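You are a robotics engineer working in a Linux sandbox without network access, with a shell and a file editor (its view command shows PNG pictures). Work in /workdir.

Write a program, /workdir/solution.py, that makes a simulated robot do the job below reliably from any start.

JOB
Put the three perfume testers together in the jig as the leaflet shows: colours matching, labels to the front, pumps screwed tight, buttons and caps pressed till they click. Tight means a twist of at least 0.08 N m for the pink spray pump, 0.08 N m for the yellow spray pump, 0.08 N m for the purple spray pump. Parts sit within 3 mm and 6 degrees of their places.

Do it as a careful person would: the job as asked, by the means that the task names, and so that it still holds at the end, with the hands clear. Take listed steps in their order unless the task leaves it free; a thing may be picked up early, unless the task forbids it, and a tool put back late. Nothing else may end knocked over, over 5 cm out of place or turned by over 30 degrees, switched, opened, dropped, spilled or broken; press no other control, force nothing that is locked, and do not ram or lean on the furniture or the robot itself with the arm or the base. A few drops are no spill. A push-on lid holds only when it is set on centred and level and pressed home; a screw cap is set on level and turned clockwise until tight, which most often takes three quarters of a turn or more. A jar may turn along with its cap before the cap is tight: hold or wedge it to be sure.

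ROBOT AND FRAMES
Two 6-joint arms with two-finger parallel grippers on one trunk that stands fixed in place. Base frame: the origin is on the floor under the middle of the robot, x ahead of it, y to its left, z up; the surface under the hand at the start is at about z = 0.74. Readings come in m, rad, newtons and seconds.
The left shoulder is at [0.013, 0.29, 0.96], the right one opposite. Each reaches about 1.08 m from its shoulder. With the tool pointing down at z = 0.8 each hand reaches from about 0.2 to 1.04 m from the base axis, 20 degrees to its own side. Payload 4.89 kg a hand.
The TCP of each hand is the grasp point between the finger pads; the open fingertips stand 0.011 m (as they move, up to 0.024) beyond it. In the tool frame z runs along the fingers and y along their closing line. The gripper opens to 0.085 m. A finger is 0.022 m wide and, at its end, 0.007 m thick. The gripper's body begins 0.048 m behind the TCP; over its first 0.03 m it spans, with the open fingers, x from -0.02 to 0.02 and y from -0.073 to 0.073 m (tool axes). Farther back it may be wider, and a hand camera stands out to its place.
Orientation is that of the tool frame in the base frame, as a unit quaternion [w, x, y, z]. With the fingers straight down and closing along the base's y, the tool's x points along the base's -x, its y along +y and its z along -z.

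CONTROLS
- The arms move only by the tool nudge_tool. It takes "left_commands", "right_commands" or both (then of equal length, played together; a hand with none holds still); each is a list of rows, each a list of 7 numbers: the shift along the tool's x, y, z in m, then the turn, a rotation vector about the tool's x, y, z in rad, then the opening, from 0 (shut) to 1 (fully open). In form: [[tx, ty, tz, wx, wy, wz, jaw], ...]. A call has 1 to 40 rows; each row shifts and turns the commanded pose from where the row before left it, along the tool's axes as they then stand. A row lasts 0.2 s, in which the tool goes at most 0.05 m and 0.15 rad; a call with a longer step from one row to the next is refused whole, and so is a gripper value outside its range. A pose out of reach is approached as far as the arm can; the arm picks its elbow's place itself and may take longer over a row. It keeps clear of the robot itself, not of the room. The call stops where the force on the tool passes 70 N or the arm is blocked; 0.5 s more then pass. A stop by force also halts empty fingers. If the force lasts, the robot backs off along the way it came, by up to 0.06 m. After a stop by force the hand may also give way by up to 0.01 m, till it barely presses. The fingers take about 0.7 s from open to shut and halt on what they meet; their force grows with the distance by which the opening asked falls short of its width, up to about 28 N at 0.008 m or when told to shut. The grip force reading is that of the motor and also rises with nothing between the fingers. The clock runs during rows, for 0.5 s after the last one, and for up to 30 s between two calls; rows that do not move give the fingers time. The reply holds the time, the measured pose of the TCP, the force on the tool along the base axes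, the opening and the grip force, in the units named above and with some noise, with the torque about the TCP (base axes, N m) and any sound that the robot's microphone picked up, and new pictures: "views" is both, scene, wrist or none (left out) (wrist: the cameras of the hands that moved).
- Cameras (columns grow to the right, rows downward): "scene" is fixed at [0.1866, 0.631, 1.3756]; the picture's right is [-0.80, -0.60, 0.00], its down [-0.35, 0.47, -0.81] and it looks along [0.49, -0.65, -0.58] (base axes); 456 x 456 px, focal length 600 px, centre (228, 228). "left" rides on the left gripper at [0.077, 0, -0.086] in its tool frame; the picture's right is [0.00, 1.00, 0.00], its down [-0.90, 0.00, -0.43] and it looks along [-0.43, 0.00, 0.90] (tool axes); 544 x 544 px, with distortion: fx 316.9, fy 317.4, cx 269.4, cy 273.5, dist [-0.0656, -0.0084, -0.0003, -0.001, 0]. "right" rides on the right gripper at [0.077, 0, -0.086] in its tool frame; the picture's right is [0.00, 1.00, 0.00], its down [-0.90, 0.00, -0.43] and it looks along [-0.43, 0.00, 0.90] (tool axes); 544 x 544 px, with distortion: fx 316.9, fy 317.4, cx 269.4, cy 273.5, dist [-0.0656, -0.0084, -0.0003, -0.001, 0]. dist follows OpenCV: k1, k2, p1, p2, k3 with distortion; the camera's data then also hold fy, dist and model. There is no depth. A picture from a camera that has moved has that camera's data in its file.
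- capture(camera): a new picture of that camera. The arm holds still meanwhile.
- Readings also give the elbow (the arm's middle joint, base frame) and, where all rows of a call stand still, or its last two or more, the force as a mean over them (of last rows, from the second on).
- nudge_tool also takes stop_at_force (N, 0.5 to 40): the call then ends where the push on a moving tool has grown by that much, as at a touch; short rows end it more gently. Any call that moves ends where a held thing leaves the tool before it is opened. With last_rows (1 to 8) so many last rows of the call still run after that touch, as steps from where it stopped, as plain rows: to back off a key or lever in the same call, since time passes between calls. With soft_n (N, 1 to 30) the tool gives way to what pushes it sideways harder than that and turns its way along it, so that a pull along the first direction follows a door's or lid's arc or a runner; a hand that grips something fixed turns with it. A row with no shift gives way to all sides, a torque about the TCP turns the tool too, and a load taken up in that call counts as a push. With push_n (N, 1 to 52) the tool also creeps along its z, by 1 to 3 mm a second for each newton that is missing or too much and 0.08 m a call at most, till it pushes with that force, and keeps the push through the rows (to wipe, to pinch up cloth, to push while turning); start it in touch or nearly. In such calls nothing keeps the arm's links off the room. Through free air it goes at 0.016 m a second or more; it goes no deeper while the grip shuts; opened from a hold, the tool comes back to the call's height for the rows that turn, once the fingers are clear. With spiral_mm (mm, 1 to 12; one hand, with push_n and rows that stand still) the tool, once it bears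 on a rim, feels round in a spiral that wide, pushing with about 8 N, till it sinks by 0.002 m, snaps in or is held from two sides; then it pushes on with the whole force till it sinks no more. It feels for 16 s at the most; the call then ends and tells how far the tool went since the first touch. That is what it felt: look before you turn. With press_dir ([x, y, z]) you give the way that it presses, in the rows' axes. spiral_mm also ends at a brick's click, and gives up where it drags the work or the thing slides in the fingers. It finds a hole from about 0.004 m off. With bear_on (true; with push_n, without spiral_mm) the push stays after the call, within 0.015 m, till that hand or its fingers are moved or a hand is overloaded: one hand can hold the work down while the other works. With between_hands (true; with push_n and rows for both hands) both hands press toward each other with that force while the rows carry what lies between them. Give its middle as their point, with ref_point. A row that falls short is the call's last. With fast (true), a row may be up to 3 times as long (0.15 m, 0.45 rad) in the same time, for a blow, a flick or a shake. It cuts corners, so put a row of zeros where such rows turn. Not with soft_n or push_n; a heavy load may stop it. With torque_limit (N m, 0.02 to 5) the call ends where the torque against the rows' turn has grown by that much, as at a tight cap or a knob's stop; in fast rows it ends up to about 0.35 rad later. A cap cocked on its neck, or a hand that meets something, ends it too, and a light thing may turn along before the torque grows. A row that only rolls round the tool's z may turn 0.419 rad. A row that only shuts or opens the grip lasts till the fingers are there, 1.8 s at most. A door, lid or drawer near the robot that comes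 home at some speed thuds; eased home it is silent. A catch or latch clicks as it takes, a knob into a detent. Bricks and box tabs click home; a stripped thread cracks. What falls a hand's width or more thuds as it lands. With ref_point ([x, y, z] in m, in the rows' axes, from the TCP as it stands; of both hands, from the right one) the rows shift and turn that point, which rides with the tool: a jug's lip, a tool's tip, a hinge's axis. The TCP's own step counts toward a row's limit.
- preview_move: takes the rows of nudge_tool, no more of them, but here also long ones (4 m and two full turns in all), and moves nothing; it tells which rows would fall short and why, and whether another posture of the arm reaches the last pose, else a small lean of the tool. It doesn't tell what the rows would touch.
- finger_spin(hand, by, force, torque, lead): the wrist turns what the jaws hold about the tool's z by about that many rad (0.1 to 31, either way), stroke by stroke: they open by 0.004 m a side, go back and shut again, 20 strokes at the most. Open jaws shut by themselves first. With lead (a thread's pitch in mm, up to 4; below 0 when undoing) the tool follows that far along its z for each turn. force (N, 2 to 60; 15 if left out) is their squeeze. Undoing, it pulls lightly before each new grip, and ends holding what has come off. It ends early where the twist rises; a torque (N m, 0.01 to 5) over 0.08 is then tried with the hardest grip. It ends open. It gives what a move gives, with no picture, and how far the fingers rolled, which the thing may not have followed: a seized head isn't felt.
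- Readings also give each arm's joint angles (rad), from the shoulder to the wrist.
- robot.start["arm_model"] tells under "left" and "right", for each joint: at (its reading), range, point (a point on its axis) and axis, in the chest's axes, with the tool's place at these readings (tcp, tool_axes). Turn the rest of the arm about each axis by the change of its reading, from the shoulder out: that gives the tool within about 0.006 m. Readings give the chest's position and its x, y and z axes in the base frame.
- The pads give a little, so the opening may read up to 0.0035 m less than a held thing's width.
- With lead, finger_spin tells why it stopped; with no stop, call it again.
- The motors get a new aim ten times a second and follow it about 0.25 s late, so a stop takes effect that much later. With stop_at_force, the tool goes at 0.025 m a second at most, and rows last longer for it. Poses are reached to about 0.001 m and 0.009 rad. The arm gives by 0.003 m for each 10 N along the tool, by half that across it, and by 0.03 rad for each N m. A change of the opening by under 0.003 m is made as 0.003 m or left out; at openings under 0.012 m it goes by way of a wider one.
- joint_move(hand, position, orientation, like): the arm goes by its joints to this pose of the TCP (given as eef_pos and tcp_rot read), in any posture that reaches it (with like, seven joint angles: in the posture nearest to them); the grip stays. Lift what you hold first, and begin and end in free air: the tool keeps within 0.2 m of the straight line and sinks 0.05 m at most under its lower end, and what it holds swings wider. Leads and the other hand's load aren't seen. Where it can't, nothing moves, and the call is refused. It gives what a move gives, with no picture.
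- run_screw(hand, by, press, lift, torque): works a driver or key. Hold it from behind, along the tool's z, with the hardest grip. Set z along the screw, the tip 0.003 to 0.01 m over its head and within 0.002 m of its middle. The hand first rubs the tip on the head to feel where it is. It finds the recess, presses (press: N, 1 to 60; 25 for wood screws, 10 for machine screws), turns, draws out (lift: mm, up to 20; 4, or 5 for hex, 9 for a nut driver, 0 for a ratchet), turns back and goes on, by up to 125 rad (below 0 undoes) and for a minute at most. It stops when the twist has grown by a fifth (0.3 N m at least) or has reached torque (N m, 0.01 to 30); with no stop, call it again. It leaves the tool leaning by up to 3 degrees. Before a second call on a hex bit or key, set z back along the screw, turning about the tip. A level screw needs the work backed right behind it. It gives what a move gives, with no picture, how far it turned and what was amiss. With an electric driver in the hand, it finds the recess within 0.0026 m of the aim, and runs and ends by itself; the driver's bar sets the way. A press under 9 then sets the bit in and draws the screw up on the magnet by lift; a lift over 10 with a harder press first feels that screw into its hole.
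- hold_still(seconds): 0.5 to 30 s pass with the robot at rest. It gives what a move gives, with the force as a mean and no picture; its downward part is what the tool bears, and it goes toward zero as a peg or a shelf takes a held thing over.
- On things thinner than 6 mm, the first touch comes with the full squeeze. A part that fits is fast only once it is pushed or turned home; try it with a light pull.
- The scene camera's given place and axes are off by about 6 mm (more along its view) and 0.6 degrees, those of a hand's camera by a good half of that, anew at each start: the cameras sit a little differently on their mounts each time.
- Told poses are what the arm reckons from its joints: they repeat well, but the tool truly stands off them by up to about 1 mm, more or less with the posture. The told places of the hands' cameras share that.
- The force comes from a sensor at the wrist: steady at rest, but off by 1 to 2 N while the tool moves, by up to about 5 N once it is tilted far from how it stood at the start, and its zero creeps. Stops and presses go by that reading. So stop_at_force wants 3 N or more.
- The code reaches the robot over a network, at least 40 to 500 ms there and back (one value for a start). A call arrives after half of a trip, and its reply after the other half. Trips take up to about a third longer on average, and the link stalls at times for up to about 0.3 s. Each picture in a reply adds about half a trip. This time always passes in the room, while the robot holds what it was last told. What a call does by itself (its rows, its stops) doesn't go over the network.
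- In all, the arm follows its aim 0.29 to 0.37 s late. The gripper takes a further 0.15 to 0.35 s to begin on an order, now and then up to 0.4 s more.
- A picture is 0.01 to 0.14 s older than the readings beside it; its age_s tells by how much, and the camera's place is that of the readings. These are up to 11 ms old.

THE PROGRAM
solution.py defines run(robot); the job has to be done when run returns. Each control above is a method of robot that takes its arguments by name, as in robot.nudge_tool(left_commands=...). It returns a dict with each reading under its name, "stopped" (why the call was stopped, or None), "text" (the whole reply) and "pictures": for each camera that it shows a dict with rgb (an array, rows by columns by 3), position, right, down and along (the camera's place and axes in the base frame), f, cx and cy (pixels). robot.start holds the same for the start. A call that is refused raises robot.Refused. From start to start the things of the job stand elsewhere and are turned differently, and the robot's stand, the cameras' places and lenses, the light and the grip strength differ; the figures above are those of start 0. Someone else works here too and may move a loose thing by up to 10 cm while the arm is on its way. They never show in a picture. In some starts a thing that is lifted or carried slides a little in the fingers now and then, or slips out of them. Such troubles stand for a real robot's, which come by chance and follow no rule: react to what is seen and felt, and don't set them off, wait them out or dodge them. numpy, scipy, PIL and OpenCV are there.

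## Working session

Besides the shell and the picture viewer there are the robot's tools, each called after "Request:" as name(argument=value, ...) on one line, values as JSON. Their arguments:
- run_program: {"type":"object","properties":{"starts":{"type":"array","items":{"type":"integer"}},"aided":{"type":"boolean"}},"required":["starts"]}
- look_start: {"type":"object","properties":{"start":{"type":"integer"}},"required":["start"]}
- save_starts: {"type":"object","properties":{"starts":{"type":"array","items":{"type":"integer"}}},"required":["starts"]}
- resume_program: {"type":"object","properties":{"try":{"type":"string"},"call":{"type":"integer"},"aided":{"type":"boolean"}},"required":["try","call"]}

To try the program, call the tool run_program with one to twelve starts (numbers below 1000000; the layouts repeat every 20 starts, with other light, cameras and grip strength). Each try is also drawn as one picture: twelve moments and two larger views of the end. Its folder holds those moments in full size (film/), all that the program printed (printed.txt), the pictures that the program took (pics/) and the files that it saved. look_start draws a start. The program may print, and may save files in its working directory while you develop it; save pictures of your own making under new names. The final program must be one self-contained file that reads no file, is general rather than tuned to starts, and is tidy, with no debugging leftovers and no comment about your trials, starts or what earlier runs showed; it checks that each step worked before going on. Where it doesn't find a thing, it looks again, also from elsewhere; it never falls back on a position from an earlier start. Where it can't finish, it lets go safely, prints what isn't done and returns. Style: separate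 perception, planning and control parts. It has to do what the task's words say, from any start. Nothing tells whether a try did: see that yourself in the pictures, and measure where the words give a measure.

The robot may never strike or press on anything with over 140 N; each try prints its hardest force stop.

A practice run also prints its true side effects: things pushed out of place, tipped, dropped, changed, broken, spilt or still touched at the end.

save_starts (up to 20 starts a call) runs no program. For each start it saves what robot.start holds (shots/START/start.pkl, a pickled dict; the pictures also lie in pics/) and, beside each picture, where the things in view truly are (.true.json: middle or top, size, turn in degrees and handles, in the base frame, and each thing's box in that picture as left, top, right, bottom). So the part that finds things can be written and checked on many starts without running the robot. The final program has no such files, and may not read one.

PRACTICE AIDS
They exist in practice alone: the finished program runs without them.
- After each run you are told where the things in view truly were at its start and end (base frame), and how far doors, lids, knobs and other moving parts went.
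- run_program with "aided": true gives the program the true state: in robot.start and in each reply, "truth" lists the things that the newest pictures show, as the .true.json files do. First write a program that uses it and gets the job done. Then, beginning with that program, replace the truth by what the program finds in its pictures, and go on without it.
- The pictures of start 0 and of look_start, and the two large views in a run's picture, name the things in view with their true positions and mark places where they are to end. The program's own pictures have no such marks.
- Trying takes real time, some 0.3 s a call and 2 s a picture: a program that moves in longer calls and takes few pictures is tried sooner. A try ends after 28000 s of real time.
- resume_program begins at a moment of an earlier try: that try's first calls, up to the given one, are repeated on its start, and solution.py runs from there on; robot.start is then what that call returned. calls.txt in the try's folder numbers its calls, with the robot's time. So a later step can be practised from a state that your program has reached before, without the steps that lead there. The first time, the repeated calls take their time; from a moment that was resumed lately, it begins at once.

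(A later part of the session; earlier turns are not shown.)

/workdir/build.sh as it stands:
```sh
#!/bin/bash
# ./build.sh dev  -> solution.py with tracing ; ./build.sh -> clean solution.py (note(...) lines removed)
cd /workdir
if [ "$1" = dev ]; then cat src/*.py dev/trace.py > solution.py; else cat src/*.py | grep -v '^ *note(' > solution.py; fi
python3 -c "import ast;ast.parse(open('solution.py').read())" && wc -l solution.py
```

```bash
cd /workdir && cat src/50_job* dev/trace.py dev/t_chain.py dev/x_drop.py
```

```text
# ---------------------------------------------------------------------------
# The job
# ---------------------------------------------------------------------------

TIGHT = 0.13  # N m; the job asks for 0.08
THREAD = 9.0  # a pump that is tight after less of a turn than this has jammed
TOUCH, GUIDE = 5, 14  # N: to feel a contact, and to slide down a lead-in
ATTEMPTS = 10


class Job:
    def __init__(self, robot):
        self.world = World()
        self.planner = Planner(self.world)
        self.hands = Hands(robot, self.planner)
        self.scout = Scout(self.world, self.planner, self.hands)

    def pick(self, part, grasp):
        """Homes in on a part by the hand's camera, grips it and lifts it."""
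        arm = self.hands.use(grasp.hand)
        self.hands.travel(raised(grasp.stance, HOVER), grasp.opening)
        self.scout.pictures = []
        for within in (0.008, 0.002):
            above = arm.look()
            part.pose = self.scout.follow(part, [above], within)
            note("hover", part, part.pose, above)
            stance = self.planner.adjusted(grasp, part)
            arm.settle(raised(stance, HOVER), 0.0008)
        if self.scout.notice_moves([above], but=part):
            raise Setback("another part has been moved")
        if arm.press(stance, 6):
            part.lose()
            raise Setback("the fingers met something")
        arm.settle(stance, 0.001)
        between = arm.look()
        self.scout.follow(part, [between], 0.003)
        part.pose = self.scout.follow(part, [above, between], 0.003)
        note("last", part, part.pose, between)
        if not self.hands.grip(part):
            part.lose()
            raise Setback("the fingers did not close on it")
        note("shut", part, self.hands.hold)
        arm.rise(max(HOVER, 0.02 - part.kind.lowest), rest=2)
        self.check_hold()

    def check_hold(self):
        """Looks at the held part; gives the picture, and whether the part has slid."""
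        hands = self.hands
        hands.check_grip()
        picture = hands.arm.look()
        note("was", hands.held, hands.hold, picture)
        hands.hold, slid = in_hand(picture, hands.held, hands.hold)
        note("held", hands.held, hands.hold, slid, picture)
        return picture, slid

    def carry(self, choose, height):
        """Brings the held part over a stance chosen to suit its hold; gives that and a picture."""
        hands = self.hands
        for _ in range(4):
            cost, stance = choose(hands.arm.hand, hands.held, hands.hold)
            if not np.isfinite(cost):
                raise Setback("it can't be placed as it is held")
            hands.travel(raised(stance, height))
            picture, slid = self.check_hold()
            if not slid:
                return stance, picture
        raise Setback("it doesn't stay put in the fingers")

    def let_go(self, stance):
        """Lowers the held part toward a stance until it touches, and leaves it there."""
        hands, arm, part = self.hands, self.hands.arm, self.hands.held
        arm.press(stance, 3)
        hands.release(arm.tool @ hands.hold)
        part.lose()
        arm.rise(HOVER)

    def set_down(self):
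        """Puts the held part where it can be picked up again."""
        height = max(0.03, 0.015 - self.hands.held.kind.lowest)
        stance, _ = self.carry(self.planner.way_station, height)
        self.hands.arm.settle(raised(stance, height), 0.0006)
        self.let_go(raised(stance, -0.001))

    def lower(self, part, stance):
        """Lowers the held part until it touches, and presses it home if it goes in there."""
        arm, kind = self.hands.arm, part.kind

        def press(force):
            arm.press(raised(stance, -0.012), force)
            self.hands.check_grip()
            note("touch" if force == TOUCH else "push", part, arm.tool.p[2] - stance[2], arm.clicked)
            return arm.tool.p[2] - stance[2]

        height = press(TOUCH)
        if kind.inside < height < kind.lead_in:
            height = press(GUIDE)
        if height > kind.inside or not kind.push:
            return height <= kind.inside
        for force in (kind.push, 1.5 * kind.push):
            if not arm.clicked:
                press(force)
        return arm.clicked

    def insert(self, part):
        """Puts the held part on its tester; where it catches, taps round for the way in."""
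        hands, arm, kind = self.hands, self.hands.arm, part.kind
        arm.clicked = False
        for phase, count in enumerate((5, 14, 28)):
            _, picture = self.carry(self.planner.fitting, kind.entry + SIGHTING)
            seat, yaw = seat_seen(picture, part, self.world), arm.stance[3]
            note("sight", part, seat.p - self.world.seat(part).p)
            for number, (ahead, aside, twist) in enumerate(taps(kind, count, phase)):
                aim = seat.moved(turn(yaw * Z) @ (ahead, aside, 0.0), twist * Z)
                stance = self.planner.seatings(arm.hand, part, hands.hold, aim, yaw)[0]
                if number == 0:
                    arm.settle(raised(stance, kind.entry + 0.005), 0.0005)
                else:
                    clear = max(arm.stance[2] - stance[2], kind.lead_in, kind.inside) + 0.004
                    arm.go([raised(arm.stance, stance[2] + clear - arm.stance[2]), raised(stance, clear)])
                if self.lower(part, stance):
                    return hands.release(seat)
        raise Setback("it would not go in")

    def screw(self, pump):
        """Turns a pump that sits on its bottle's neck until it is tight."""
        arm, loose = self.hands.arm, pump.pose.moved(0.004 * Z)
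        stance = self.planner.grasp_stances(pump, loose, arm.stance[3], np.array(0.0))
        if abs(arm.stance[4]) > 0.1:
            arm.go([raised(arm.stance, 0.025), raised(stance, 0.025)], step=0.015)
        arm.settle(stance, 0.0008)
        turned, undone = 0.0, False
        for _ in range(5):
            rolled, tight = arm.spin(20, force=20, torque=TIGHT, lead=2)
            note("spin", pump, rolled, tight)
            turned += rolled
            if tight and (turned > THREAD or undone):
                return
            if tight:
                arm.spin(-turned - 1, force=40, lead=-2)
                turned, undone = 0.0, True
        raise Setback("it did not come tight")

    def assemble(self, part):
        """One attempt to take a part to its tester, or at least to a better place."""
        self.scout.locate(part)
        self.scout.orient(part)
        grasp = self.planner.grasp(part)
        if grasp is None:
            part.lose()
            raise Setback("no grasp reaches it")
        note("grasp", part, grasp.hand, grasp.stance, grasp.opening, grasp.direct)
        self.planner.tried.append((part, grasp))
        self.pick(part, grasp)
        if not grasp.direct:
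            return self.set_down()
        self.insert(part)
        if part.kind is PUMP:
            self.screw(part)
        self.hands.arm.rise(0.06, rest=2)
        self.scout.confirm(part)
        part.fitted = True

    def empty_hand(self):
        """After a setback: puts down what is still held; if need be, right where the hand is."""
        hands = self.hands
        for way in (self.set_down, self.set_down, lambda: self.let_go(raised(hands.arm.stance, -0.3))):
            try:
                hands.check_grip()
                if hands.held:
                    way()
            except Setback as setback:
                print(f"  {setback}")

    def fit_part(self, part):
        for _ in range(ATTEMPTS):
            try:
                self.assemble(part)
            except Setback as setback:
                print(f"{part}: {setback}")
                self.empty_hand()
            if part.fitted:
                return
        raise Setback(f"the {part} could not be fitted")

    def run(self):
        try:
            self.hands.raise_both()
            self.scout.take_stock()
            for part in self.world.parts:
                self.fit_part(part)
        except Setback as setback:
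            print(f"Stopping: {setback}")
        try:
            self.hands.park()
        except Setback as setback:
            print(f"The hand is not parked: {setback}")
        undone = [str(part) for part in self.world.parts if not part.fitted]
        print("Not done: " + ", ".join(undone) if undone else "All three testers are together.")


def run(robot):
    Job(robot).run()


# ======== development only ========
import pickle, traceback, builtins, time as _time
np.set_printoptions(precision=4, suppress=True, linewidth=200)
_LOG=[]; _NOTES=[]; _S={'n':0,'t':0,'truth':[],'job':None}
def _out(*a):
    with open('out.txt','a') as f: builtins.print(f"[{_S['n']} {_S['t']:.0f}s]",*a,file=f)
def print(*a):
    _out('>>',*a); builtins.print(*a)
def _things(r):
    t=r.get('truth') or []
    return t.get('things',[]) if isinstance(t,dict) else t
_COLS={'rose':'pink','mimosa':'yellow','violet':'purple','spray':'white'}
def _true(part,pose,T=None):
    T=[t for t in (T or _S['truth']) if t['name'].endswith(part.kind.name) and _COLS.get(t['name'].split()[0],t['name'].split()[0])==part.colour]
    if not T or pose is None: return 'no truth'
    lo=min(s.low for s in part.kind.solids); hi=max(s.high for s in part.kind.solids); c=pose((lo+hi)/2*Z)
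    t=min(T,key=lambda t:norm(c-t['centre']))
    s=f"err {((c-t['centre'])*1000).round(1)} tilt {np.degrees(np.arccos(np.clip(pose.axis[2],-1,1))):.0f}/{t['tilt']}"
    if part.kind is BOTTLE: s+=f" dyaw {wrap(np.degrees(pose.yaw)-t['yaw']-90,360):.0f}"
    elif t['tilt']>45: s+=f" dyaw {wrap(np.degrees(heading(pose.axis))-t['yaw'],360):.0f}"
    return s
def note(what,*a):
    if what=='survey':
        W=a[0]; T=[t for e in _LOG if e['call']=='capture' for t in _things(e['reply'])]
        for f,p in W.fixtures.items(): _out(f.name,p.p,round(p.yaw,4))
        for h,arm in _S['job'].hands.arms.items(): _out('seat',h,arm.camera.seat.p*1000,turn_vector(arm.camera.seat.R)*1000)
        for p in W.parts: _out('  ',p,p.pose and p.pose.p.round(3),_true(p,p.pose,T))
        _NOTES.append((_S['n'],what,{f.name:(p.p,p.R) for f,p in W.fixtures.items()},{h:(arm.camera.seat.p,arm.camera.seat.R,arm.camera.table_tint) for h,arm in _S['job'].hands.arms.items()}))
        return
    part=a[0]; o=[]; pic=a[-1] if isinstance(a[-1],Picture) else None
    for x in a[1:]:
        if isinstance(x,Picture): continue
        if isinstance(x,Pose):
            if what in('held','shut','was'): o.append(f"[{(x.p*1000).round(1)} {np.degrees(np.arctan2(x.axis[0],-x.axis[2])):.1f} {_true(part,(pic or _S['job'].hands.arm).tool@x)}]")
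            else: o.append(_true(part,x))
        else: o.append(round(x,4) if isinstance(x,float) else x)
    if what=='done': o.append(_true(part,part.pose))
    if what!='was': _out(what,part.tester,part.kind.name,*o)
    _NOTES.append((_S['n'],what,part.kind.name,part.tester,part.pose and (part.pose.p,part.pose.R),[(x.p,x.R) for x in a[1:] if isinstance(x,Pose)]))
class _Spy:
    def __init__(s,robot): s._r=robot; s.start=robot.start; s.Refused=robot.Refused
    def __getattr__(s,name):
        def call(**k):
            r=getattr(s._r,name)(**k); _S['n']+=1; _S['t']=r.get('time_s',_S['t'])
            if _things(r): _S['truth']=_things(r)
            _LOG.append({'n':_S['n'],'call':name,'args':k,'reply':{q:(v if q!='pictures' else {h:{a:b for a,b in p.items() if a!='rgb'} for h,p in v.items()}) for q,v in r.items()}})
            extra=[l for l in r['text'].split('\n') if l and not l.startswith(('left_','right_','chest','time_s','left joints','right joints','stopped in row','fingers rolled','strokes','stops so far'))]
            if name!='capture' and extra and extra not in(['heard: snap'],['every row is in reach']): _out('   !',name,[e[:200] for e in extra])
            elif r.get('stopped') and 'as was asked' not in r['stopped']: _out('   !',name,r['stopped'])
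            return r
        return call
def run(robot):
    t0=_time.process_time()
    try:
        _S['job']=Job(_Spy(robot)); _S['job'].run()
    except Exception: _out(traceback.format_exc()); builtins.print('CRASH')
    _out('cpu',round(_time.process_time()-t0))
    pickle.dump({'log':_LOG,'notes':_NOTES,'mounts':{h:(a.camera.mount.p,a.camera.mount.R) for h,a in _S['job'].hands.arms.items()}},open('trace.pkl','wb'))

exec(open('dev/lib.py').read())
import time,collections
from t_slides import true_of, mid
rng=np.random.default_rng(int(sys.argv[1])); C=collections.defaultdict(list)
def chain(W,part):
    pl=Planner(W); out=[]; t0=time.time()
    for i in range(5):
        g=pl.grasp(part)
        if g is None: return out+['NONE'],time.time()-t0
        pl.tried.append((part,g)); hold=tool_pose(g.stance).inverse()@part.pose
        out.append(f'{g.hand[0]}{g.stance[4]:.2f}')
        if g.direct: return out,time.time()-t0
        c,st=pl.way_station(g.hand,part,hold); p=tool_pose(st)@hold
        part.pose=p.moved((TABLE-part.kind.support(p))*Z) if not(part.kind is PUMP and p.stands) else p
    return out+['LOOP'],time.time()-t0
for run in sys.argv[2:]:
    T=Trace(run); W=T.world(); sv=[T.pic(n) for n in T.shots[:8]]; TT=[t for P in sv for t in P.truth]
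    for p in W.parts:
        p.pose=find_part(sv,p,W,False)
        if p.pose is None: print(run,p,'NOT FOUND'); continue
        c=p.pose(mid(p.kind)); t=true_of(p.kind,p.colour,TT,c)
        if norm(c-t['centre'])>0.004: print(run,p,'ERR',(c-t['centre']).round(4))
    for part in W.parts:
        if part.pose:
            home=part.pose; o,dt=chain(W,part); C[part.kind.name,'home'].append((len(o),dt))
            if len(o)>1: print(run,part,'home',home.p.round(2),o,round(dt,1))
            for k in range(2):
                ways=ways_to_rest(part.kind,True); ways=[w for w in ways if w.lies and w.p[2]<0.78]
                w=ways[rng.integers(len(ways))]; name='lying'
                if part.kind in(CAP,BUTTON) and k: w=end_over_end(part,upright(0,0,TABLE)); name='inverted'
                w=w.moved(0*Z,rng.uniform(0,6.28)*Z)
                for _ in range(99):
                    part.pose=w.moved(np.r_[home.p[:2]+rng.normal(0,0.07,2),0]); pts=part.pose(np.concatenate([s.corners() for s in part.kind.solids]))
                    if W.has_room(part,part.pose) and W.distance(pts,(part,)).min()>0.003: break
                at=part.pose; d=W.distance(pts,(part,)).min(); o,dt=chain(W,part); C[part.kind.name,name].append((len(o) if o[-1] not in('NONE','LOOP') else o[-1],dt))
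                if o[-1] in('NONE','LOOP') or len(o)>3: print(run,part,name,at.p.round(2),round(heading(at.axis),1),'near',round(d,3),o,round(dt,1))
        part.pose=W.seat(part); part.fitted=True
for k,v in C.items(): print(k,dict(collections.Counter(x for x,_ in v)),'cpu max',round(max(t for _,t in v),1),'mean',round(np.mean([t for _,t in v]),1))

def _drop(job,rng):
    hands=job.hands; arm=hands.arm; part=hands.held
    spots=np.stack(np.mgrid[0.42:0.7:0.03,-0.4:0.45:0.03,TABLE:TABLE:1j],-1).reshape(-1,3)
    d=job.world.distance(spots+0.01*Z,(part,)); cost=norm(spots-arm.tool.p)-3*np.minimum(d,0.12)+rng.uniform(0,0.1,len(d)); s=spots[cost.argmin()]
    st=arm.stance.copy(); st[:2]=s[:2]; st[2]=max(st[2],0.86+(0.05 if part.kind is PUMP else 0.03 if part.kind is BOTTLE else 0))
    hands.travel(st); a=rng.uniform(0,6.28)
    arm.opening=part.kind.width+0.03
    arm.move(st+[0.08*np.cos(a),0.08*np.sin(a),0,0,0],step=0.016,rest=3)
    part.lose(arm.tool@hands.hold); part.lost_at=s; hands.held=None
def _run(self):
    rng=np.random.default_rng(int(self.hands.arm.reply['left_eef_pos'][0]*1e4))
    self.hands.raise_both(); self.scout.take_stock()
    arm=self.hands.arm
    for rows in ([[0,0,0.05,0,0,0,1]],[[-0.9,0,0,0,0,0,1],[0,0,0.05,0,0,0,1]],[[0.3,-0.2,0,0,0,0,1],[0.2,0,0,0,0,0,1]]):
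        r=arm.robot.preview_move(**{arm.hand+'_commands':rows}); _out('PREVIEW',{k:v for k,v in r.items() if k!='truth'})
    for part in self.world.parts[3:]+self.world.parts[:3]:
        try:
            self.scout.orient(part); g=self.planner.pickings(part,part.pose)[0][1]; self.pick(part,g); _drop(self,rng)
            self.scout.look_at(np.r_[part.lost_at[:2],TABLE+0.08],np.pi,0.25)
            known=[p.middle() for p in self.world.parts if p.pose]
            T=[t for t in _S['truth'] if t['name'].endswith(part.kind.name) and _COLS.get(t['name'].split()[0],t['name'].split()[0])==part.colour and min(norm(np.array(known)-t['centre']))>0.02]
            t=min(T,key=lambda t:norm(t['centre']-part.lost_at)); _out('LANDED',part,t,round(norm((t['centre']-part.lost_at)[:2]),3)); c=np.array(t['centre'])
            note('dropped',part)
            for side in (np.pi/2,-np.pi/2): self.scout.look_at(np.r_[part.lost_at[:2],TABLE+0.08],side,0.25)
            for side in np.radians(t['yaw'])+np.array([0,np.pi]): self.scout.look_at(c,side,0.8)
            note('looked',part)
            part.pose=upright(c[0],c[1],TABLE); part.fitted=True
        except (Setback,ValueError) as e: _out('skip',part,repr(e)); self.hands.held=None
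Job.run=_run
```

```bash
cd /workdir && cat src/20_picture* src/22_fit* src/24_find*
```

```text
# ---------------------------------------------------------------------------
# Perception: pictures and the fit of shapes to them
# ---------------------------------------------------------------------------

def likeness(colour, rgb):
    """How well pixels show a colour, 0 to 1; the table is (1, 1, 1) in rgb."""
    if isinstance(colour, tuple):
        return np.minimum(sum(likeness(tone, rgb) for tone in colour), 1.0)
    log = np.log(rgb)
    red, blue, light = log[..., 0] - log[..., 1], log[..., 2] - log[..., 1], log.mean(-1)
    tint, hue, warmth = np.hypot(red, blue), np.degrees(np.arctan2(blue, red)), red - blue
    if colour == "table":
        return ramp(tint, 0.2, 0.12) * ramp(warmth + 0.15 * np.maximum(light, 0), 0.14, 0.08)
    if colour == "white":
        return (ramp(warmth + 0.15 * light, 0.08, 0.16) * ramp(tint, 0.4, 0.3)
                * ramp(red + blue, 0.2, 0.1) * ramp(light, -0.8, -0.5))
    if colour == "wood":
        return ramp(tint, 0.3, 0.4) * ramp(blue, -0.85, -0.7) * ramp(hue, -35, -45)
    if colour == "yellow":
        return ramp(blue, -0.45, -0.7) * ramp(hue, -55, -65)
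    if colour == "pink":
        return ramp(tint, 0.25, 0.4) * ramp(hue, -35, -25) * ramp(hue, 35, 25)
    return ramp(tint, 0.12, 0.25) * ramp(hue, 25, 35) * ramp(hue, 110, 90)


def told_pose(shot):
    u, _, vt = np.linalg.svd(np.array([shot["right"], shot["down"], shot["along"]]).T)
    return Pose(np.array(shot["position"], float), u @ vt)


class Camera:
    """A hand's camera: its told place on the tool, its true seat there, its colour cast."""

    def __init__(self):
        self.mount, self._mounts = None, []
        self.seat = Pose(np.zeros(3), np.eye(3))
        self.table_tint = None
        self.calibrated = False

    def learn_mount(self, tool, shot):
        mount = tool.inverse() @ told_pose(shot)
        self._mounts.append(np.r_[mount.p, turn_vector(mount.R)])
        middle = np.median(self._mounts, axis=0)
        self.mount = Pose(middle[:3], turn(middle[3:]))


class Picture:
    """One picture of a hand's camera, with colours relative to the table's."""

    def __init__(self, shot, camera, gap):
        self.camera, self.gap, self.told = camera, gap, told_pose(shot)
        self.tool = self.told @ camera.mount.inverse()
        self.focal = np.array([shot["f"], shot.get("fy", shot["f"])])
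        self.middle = np.array([shot["cx"], shot["cy"]])
        self.dist = np.array(shot.get("dist", np.zeros(5)), float)
        self.rgb = self._balanced(shot["rgb"])
        self.refresh()

    def _balanced(self, rgb):
        rgb = cv2.GaussianBlur(rgb.astype(np.float32) + 8, (0, 0), 0.6)
        some = rgb[:2 * len(rgb) // 3:4, ::4].reshape(-1, 3)
        if self.camera.table_tint is None:
            self.camera.table_tint = np.median(some / some[:, 1:2], axis=0)
        some = some / self.camera.table_tint
        table = np.ptp(np.log(some), axis=1) < 0.1
        level = np.median(some[table if table.sum() > 200 else slice(None), 1])
        return rgb / (self.camera.table_tint * level)

    def refresh(self):
        """Takes on the camera's seat as it is now known, and masks the gripper."""
        self.eye = self.told @ self.camera.seat
        mask = np.zeros(self.rgb.shape[:2], np.uint8)
        for hull in gripper_hulls(self.gap):
            corners = self.project(self.tool(hull)).astype(np.int32)
            cv2.fillConvexPoly(mask, cv2.convexHull(corners), 1)
        margin = np.ones((3, 3) if self.camera.calibrated else (21, 21))
        self.clear = 1.0 - cv2.dilate(mask, margin).astype(np.float32)

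    def project(self, points):
        local = self.eye.local(points)
        flat = local[..., :2] / np.maximum(local[..., 2:], 0.005)
        x, y = flat[..., 0], flat[..., 1]
        r2 = np.minimum(x * x + y * y, 2.5)
        k1, k2, p1, p2, _ = self.dist
        skew = np.stack([2 * p1 * x * y + p2 * (r2 + 2 * x * x),
                         p1 * (r2 + 2 * y * y) + 2 * p2 * x * y], -1)
        bent = flat * (1 + k1 * r2 + k2 * r2 * r2)[..., None] + skew * (r2 < 2.5)[..., None]
        return bent * self.focal + self.middle

    def at_height(self, pixel, z):
        """The point at height z that a pixel shows."""
        matrix = np.eye(3)
        matrix[[0, 1], [0, 1]], matrix[:2, 2] = self.focal, self.middle
        flat = cv2.undistortPoints(np.array([[pixel]], float), matrix, self.dist)[0, 0]
        ray = self.eye.R @ np.append(flat, 1.0)
        return self.eye.p + ray * (z - self.eye.p[2]) / min(ray[2], -1e-3)

    def sample(self, pixels):
        """Colours at these pixels, and whether the camera has a clear view there."""
        grid = np.clip(pixels, -50, 5000).astype(np.float32).reshape(len(pixels), -1, 2)
        rgb = cv2.remap(self.rgb, grid, None, cv2.INTER_LINEAR, borderMode=cv2.BORDER_REPLICATE)
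        clear = cv2.remap(self.clear, grid, None, cv2.INTER_LINEAR) > 0.99
        return rgb.reshape(pixels.shape[:-1] + (3,)), clear.reshape(pixels.shape[:-1])


@dataclass
class Edges:
    """Points on a piece's outline, and how far outward the picture shows an edge."""
    picture: Picture
    points: np.ndarray
    normals: np.ndarray
    offsets: np.ndarray
    seen: np.ndarray
    found: np.ndarray
    merged: np.ndarray  # the same colour goes on outside the outline

    def rates(self, shifts, rotations, pivot):
        """Pixels that the found points go outward for one unit of each motion."""
        points = self.points[self.found, None]
        steps = shifts + np.cross(rotations, points - pivot)
        flow = self.picture.project(points + 0.01 * steps) - self.picture.project(points)
        return 100 * (flow * self.normals[self.found, None]).sum(-1)


def outline(picture, vertices):
    """Evenly spread points on the outline of a convex body, with outward normals."""
    pixels = picture.project(vertices)
    first = cv2.convexHull(pixels.astype(np.float32), returnPoints=False)[:, 0]
    second = np.roll(first, -1)
    sides = pixels[second] - pixels[first]
    lengths = norm(sides) + 1e-9
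    ends = np.cumsum(lengths)
    count = int(np.clip(ends[-1] / 3, 16, 160))
    along = (np.arange(count) + 0.5) * ends[-1] / count
    i = np.searchsorted(ends, along)
    share = ((ends[i] - along) / lengths[i])[:, None]
    points = vertices[first[i]] * share + vertices[second[i]] * (1 - share)
    return points, np.c_[sides[i, 1], -sides[i, 0]] / lengths[i, None]


def find_edges(picture, piece, colour, pose, reach):
    """Looks across a piece's outline, up to reach pixels, for where its colour ends."""
    points, normals = outline(picture, pose(piece.vertices))
    across = np.arange(-reach - 3.0, reach + 3.1, 0.5)
    rgb, clear = picture.sample(picture.project(points)[:, None] + normals[:, None] * across[:, None])

    def beside(values, first):
        count = len(across) - 12
        return sum(values[:, first + k:first + k + count] for k in range(3)) / 3

    own = likeness(colour if piece.colour == "own" else piece.colour, rgb)
    step = beside(own, 0) - beside(own, 10)
    usable = beside(clear * 1.0, 0) + beside(clear * 1.0, 10) > 1.9
    if piece.veiled_by:
        usable &= beside(likeness(piece.veiled_by, rgb) * (rgb.mean(-1) > 1.05), 10) < 0.5
    hue = rgb - 0.7 * rgb.mean(-1, keepdims=True)
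    slope = norm(hue[:, 4:] - hue[:, :-4])
    nearness = np.exp(-0.5 * (across[6:-6] / reach) ** 2)
    best = (usable * ramp(step, 0.1, 0.5) * slope[:, 4:-4] * nearness).argmax(1)
    rows = np.arange(len(points))
    around = slope[rows[:, None], best[:, None] + 4 + np.arange(-2, 3)]
    around = np.maximum(around - 0.7 * around.max(1, keepdims=True), 0.0) + 1e-9
    offsets = across[best + 6] + around @ np.arange(-1.0, 1.1, 0.5) / around.sum(1)
    seen = usable[:, usable.shape[1] // 2] & (pose.local(points)[:, 2] > piece.edges_above)
    found = seen & usable[rows, best] & (step[rows, best] > 0.3)
    return Edges(picture, points, normals, offsets, seen, found, seen & ~found & (own.mean(1) > 0.8))


def robust_step(rates, offsets, so_far, reach):
    """The motion that brings outlines onto edges, held back by a unit prior."""
    step = np.zeros(len(so_far))
    for scale in np.maximum(reach * np.array([1.0, 0.5, 0.3, 0.2]), 0.5):
        weighted = rates.T / (1 + ((offsets - rates @ step) / scale) ** 2)
        step = np.linalg.solve(weighted @ rates + np.eye(len(step)), weighted @ offsets - so_far)
    return step


def motions(shifts=(), rotations=()):
    """The ways a thing may move in a fit, each as large as is to be expected."""
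    none = np.zeros(3)
    return (np.array([*shifts, *[none for _ in rotations]]),
            np.array([*[none for _ in shifts], *rotations]))


ON_TABLE = motions([0.01 * X, 0.01 * Y], [0.3 * Z])
SLIGHTLY = motions([0.001 * X, 0.001 * Y], [0.005 * Z])


def fit(pictures, pieces, colour, pose, freedom=ON_TABLE, reaches=(8, 5, 3, 2), pivot=None):
    """Moves a pose until the pieces' outlines lie on the edges in the pictures."""
    shifts, rotations = freedom
    pivot = pose.p if pivot is None else pivot
    start, amounts = pose, np.zeros(len(shifts))
    for reach in reaches:
        edges = [find_edges(picture, piece, colour, pose, reach)
                 for picture in pictures for piece in pieces]
        rates = np.concatenate([e.rates(shifts, rotations, pivot + amounts @ shifts) for e in edges])
        amounts = amounts + robust_step(
            rates, np.concatenate([e.offsets[e.found] for e in edges]), amounts, reach)
        pose = start.turned_about(pivot, amounts @ rotations).moved(amounts @ shifts)
    return pose


def agreement(pictures, pieces, colour, pose, within=1.5, lenient=False):
    """How much of the outlines is in view, in pictures, and the share of it on edges.

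    If lenient, stretches in front of a like colour count as out of view.
    """
    seen, met = np.zeros((2, len(pieces)))
    for picture in pictures:
        for i, piece in enumerate(pieces):
            edges = find_edges(picture, piece, colour, pose, 3)
            if np.ptp(picture.project(edges.points), axis=0).max() > 12:
                seen[i] += edges.seen.mean() - lenient * edges.merged.mean()
                met[i] += (edges.found & (abs(edges.offsets) < within)).mean()
    return seen.max(), met.sum() / max(seen.sum(), 1e-9)


def calibrate(camera, pictures, jig):
    """Finds a camera's true seat, and the jig, from pictures at several wrist rolls."""
    seat_shifts, seat_rotations = motions(0.003 * np.eye(3), 0.005 * np.eye(3))
    jig_shifts, jig_rotations = ON_TABLE
    start, amounts = jig, np.zeros(9)
    for reach in (14, 8, 4, 2, 2):
        rates, offsets = [], []
        for picture in pictures:
            edges, eye = find_edges(picture, JIG.pieces[0], JIG.colour, jig, reach), picture.eye
            rates.append(np.c_[edges.rates(jig_shifts, jig_rotations, jig.p),
                               -edges.rates(seat_shifts @ eye.R.T, seat_rotations @ eye.R.T, eye.p)])
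            offsets.append(edges.offsets[edges.found])
        amounts = amounts + robust_step(np.concatenate(rates), np.concatenate(offsets), amounts, reach)
        jig = start.moved(amounts[:3] @ jig_shifts, amounts[:3] @ jig_rotations)
        camera.seat = Pose(amounts[3:] @ seat_shifts, turn(amounts[3:] @ seat_rotations))
        for picture in pictures:
            picture.refresh()
    return jig


# ---------------------------------------------------------------------------
# Perception: finding the things
# ---------------------------------------------------------------------------

def find_fixture(pictures, fixture):
    """The pose of a fixture, by its ground plan with bare table around it, or None."""
    cell, plan = 0.005, fixture.solids[0]
    grid = np.stack(np.mgrid[0.3:1.3:cell, -0.65:0.65:cell], -1)
    own, views, bare = np.zeros((3,) + grid.shape[:2], np.float32)
    points = np.dstack([grid, np.full(own.shape, TABLE + fixture.plan_height)])
    for picture in pictures:
        rgb, clear = picture.sample(picture.project(points))
        own += clear * likeness(fixture.colour, rgb)
        views += clear
        bare = np.maximum(bare, clear * likeness("table", rgb))
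    own = own / np.maximum(views, 1) - bare
    span = int(np.hypot(plan.half_x, plan.half_y) / cell) + 5
    offsets = np.stack(np.mgrid[-span:span + 1, -span:span + 1], -1) * cell
    best, pose = -np.inf, None
    for yaw in np.radians(np.arange(-88, 90, 4)):
        outside = (abs(offsets @ turn(yaw * Z)[:2, :2]) - (plan.half_x, plan.half_y)).max(-1)
        inner, ring = outside < 0, (outside > 0) & (outside < 0.02)
        score = (cv2.filter2D(own, -1, inner / inner.sum(), borderType=cv2.BORDER_CONSTANT)
                 + cv2.filter2D(bare, -1, ring / ring.sum(), borderType=cv2.BORDER_CONSTANT))
        if score.max() > best:
            best, pose = score.max(), upright(*grid.reshape(-1, 2)[score.argmax()], TABLE, yaw)
    pose = fit(pictures, fixture.pieces, fixture.colour, pose, reaches=(14, 8, 5, 3))
    _, met = agreement(pictures, fixture.pieces, fixture.colour, pose, within=3)
    return pose if best > 1.0 and met > 0.4 else None


def blobs(picture, colour):
    """The middles and areas of the patches of a colour, in pixels."""
    mask = ((likeness(colour, picture.rgb) > 0.5) * picture.clear).astype(np.uint8)
    mask = cv2.morphologyEx(mask, cv2.MORPH_OPEN, np.ones((4, 4)))
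    mask = cv2.morphologyEx(mask, cv2.MORPH_CLOSE, np.ones((3, 3)))
    _, _, stats, middles = cv2.connectedComponentsWithStats(mask)
    return zip(middles[1:], stats[1:, cv2.CC_STAT_AREA])


def ways_to_rest(kind, upset):
    """Poses, at the base's axis, in which a part may be found; more of them if it may be upset."""
    yaws, level = np.arange(12) * np.pi / 6, TABLE + (BLOCK_HEIGHT if kind is PUMP else 0.0)
    ways = [upright(0, 0, level, yaw) for yaw in yaws[:3 if kind is BOTTLE else 1]]
    if upset or kind is CAP:
        ways += [Pose((support + kind.width / 2) * Z, turn(yaw * Z) @ turn(np.pi / 2 * Y))
                 for yaw in yaws[:6 if kind in (BUTTON, CAP) else 12] for support in {TABLE, level}]
    return ways


def in_view(pictures, point, world):
    """The pictures that have a clear sight of a point."""
    return [picture for picture in pictures
            if picture.sample(picture.project(point[None]))[1][0]
            and not world.leaflet_hides(point, picture.eye.p)]


def has_colour(pictures, part, pose):
    """Whether what is at a pose has the part's colour rather than another tester's."""
    samples = [picture.sample(picture.project(pose(part.kind.swatch))) for picture in pictures]
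    rgb = np.concatenate([rgb[clear] for rgb, clear in samples])
    others = tuple(colour for colour in COLOURS if colour != part.colour)
    return (likeness(part.tones, rgb).sum() > 0.3 * len(rgb)
            and likeness(part.colour, rgb).sum() >= likeness(others, rgb).sum())


def guesses(picture, part, world, upset):
    """Rough poses at which a part would account for a patch of its colour."""
    for pixel, area in blobs(picture, part.colour):
        for way, rest in enumerate(ways_to_rest(part.kind, upset)):
            pose = rest.moved(picture.at_height(pixel, part.middle(rest)[2]) - part.middle(rest))
            corners = picture.project(pose(part.kind.pieces[0].vertices)).astype(np.float32)
            if 0.3 < area / (cv2.contourArea(cv2.convexHull(corners)) + 1) < 2.2 and world.has_room(part, pose):
                yield way, pose


def find_part(pictures, part, world, upset=True):
    """The pose at which the pictures best show such a part lying loose, or None."""
    best, found, tried = 0.0, None, []
    for picture in pictures:
        for way, pose in guesses(picture, part, world, upset):
            middle, pieces = part.middle(pose), part.kind.shown(pose)
            views = in_view(pictures, middle, world)
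            if picture not in views or any(w == way and norm(m - middle) < 0.005 for w, m in tried):
                continue
            tried.append((way, middle))
            pose = fit([picture], pieces, part.tones, pose, reaches=(9, 5, 3), pivot=middle)
            if agreement([picture], pieces, part.tones, pose)[1] < 0.4:
                continue
            pose = fit(views, pieces, part.tones, pose, reaches=(4, 3, 2), pivot=middle)
            seen, met = agreement(views, pieces, part.tones, pose)
            score = (met + agreement(views, pieces, part.tones, pose, within=0.7)[1]) * seen / (seen + 0.1)
            if (score > best and met > 0.45 and seen > 0.5
                    and world.has_room(part, pose) and has_colour(views, part, pose)):
                best, found = score, pose
    return found


def face_views(pictures, world, points, normal, least=0.3):
    """The colours at points of a flat face, and how squarely it is seen, by picture."""
    middle = points.mean(0)
    for picture in in_view(pictures, middle, world):
        sight = picture.eye.p - middle
        squareness = sight @ normal / norm(sight)
        rgb, clear = picture.sample(picture.project(points))
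        if squareness > least and clear.mean() > 0.8:
            yield rgb[clear], squareness / norm(sight)


def label_signs(pictures, world, part):
    """For each side of a bottle, from 1 for a label to -1 for none; 0 if it isn't seen."""
    patch = np.stack(np.mgrid[-0.02:-0.02:1j, -0.01:0.01:9j, 0.024:0.036:7j], -1).reshape(-1, 3)
    signs = []
    for quarter in range(4):
        side = Pose(part.pose.p, part.pose.R @ turn(quarter * np.pi / 2 * Z))
        total, weights = 0.0, 0.5
        for rgb, weight in face_views(pictures, world, side(patch), -side.R[:, 0], 0.35):
            liquid = np.maximum(likeness(part.colour, rgb), likeness("wood", rgb))
            total += weight * (likeness("white", rgb) - liquid).mean()
            weights += weight
        signs.append(total / weights)
    return np.array(signs)


def turned_to_label(pose, signs):
    """A bottle's pose with its label on the -x side, or None if the signs leave doubt."""
    best, second = np.sort(signs)[:-3:-1]
    if second < 0.15 and best > 0.35 or second < -0.35 and best > -0.15:
        return Pose(pose.p, pose.R @ turn(signs.argmax() * np.pi / 2 * Z))
    return None


def end_relief(pictures, world, part, pose):
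    """How unevenly lit the end at a part's origin looks, as a hollow does; None if unseen."""
    points = np.concatenate([circle(share * part.kind.width, 0.0, 16) for share in (0.05, 0.2, 0.3, 0.42)])
    views = list(face_views(pictures, world, pose(points), -pose.axis, 0.42))
    if not views:
        return None
    rgb, _ = max(views, key=lambda view: view[1])
    return np.subtract(*np.percentile(np.log(rgb.mean(-1)), (88, 12)))


def end_over_end(part, pose):
    """The pose of a cap or button that fills the same space the other way round."""
    return Pose(pose(part.kind.height * Z), pose.R @ turn(np.pi * X))


def track(pictures, part, pose, reaches=(8, 5, 3, 2)):
    """A resting part's pose, fitted from near it, or None if the pictures don't show it there."""
    pieces = part.kind.shown(pose)
    pose = fit(pictures, pieces, part.tones, pose, reaches=reaches, pivot=part.middle(pose))
    seen, met = agreement(pictures, pieces, part.tones, pose, within=2, lenient=True)
    return pose if seen > 0.15 and met > 0.45 and has_colour(pictures, part, pose) else None


def moved_to(pictures, part, world):
    """The new pose of a loose part that the pictures show away from its place, or None."""
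    views = in_view(pictures, part.middle(), world)
    if not views or track(views, part, part.pose):
        return None
    pose = find_part(pictures, part, world)
    return pose if pose and 0.01 < norm(part.middle(pose) - part.middle()) < 0.13 else None


def as_gripped(picture, part, hold):
    """A part's pose in the tool's frame once the fingers have shut, which may drag it along."""
    pose = picture.tool @ hold
    freedom = motions([0.001 * picture.tool.R[:, 1], 0.002 * pose.axis])
    pose = fit([picture], part.kind.shown(pose), part.tones, pose, freedom, (6, 3, 2))
    return picture.tool.inverse() @ pose


def in_hand(picture, part, hold):
    """A held part's pose in the tool's frame, and whether it has slid or swung on the pads."""
    pose, (x, y, z) = picture.tool @ hold, picture.tool.R.T
    pieces, pads = part.kind.shown(pose), pose(part.kind.grip * Z)

    def score(candidate):
        seen, met = agreement([picture], pieces, part.tones, candidate, within=1.5, lenient=True)
        return met * seen / (seen + 0.05)

    steady = fit([picture], pieces, part.tones, pose, motions([0.001 * y], [0.01 * pose.axis]), (3, 2))
    sliding = motions([0.0015 * x, 0.001 * y, 0.004 * z], [0.1 * y])
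    starts = [steady.moved(shift * z) for shift in (0.0, -0.004, 0.004)]
    starts += [steady.turned_about(pads, swing * y) for swing in (-0.3, -0.15, 0.15, 0.3)]
    moved = max((fit([picture], pieces, part.tones, start, sliding, (6, 3, 2), pads) for start in starts),
                key=score)
    slid = score(moved) > 0.45 and score(steady) < 0.57 * score(moved)
    return picture.tool.inverse() @ (moved if slid else steady), slid


def seat_seen(picture, part, world):
    """Where a part has to go, going by what it is to sit on, as this picture shows that."""
    seat = world.seat(part)
    if part.kind is BOTTLE:
        jig = world.fixtures[JIG]
        seen = fit([picture], JIG.pieces, JIG.colour, jig, SLIGHTLY, (5, 3, 2)) @ jig.inverse() @ seat
    else:
        base = world.part(KINDS[KINDS.index(part.kind) - 1], part.tester)
        seen = track([picture], base, base.pose, (5, 3, 2))
    if seen is None or norm((seen.p - seat.p)[:2]) > 0.004:
        return seat
    shift, sight = (seen.p - seat.p) * (X + Y), seen.p - picture.eye.p
    slant = sight * (X + Y) / norm(sight)
    return seat.moved(shift - 0.7 * (shift @ slant) * slant)  # a slanting view tells little of distance
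```

```bash
cd /workdir && ./build.sh dev
```

```text
1749 solution.py
```

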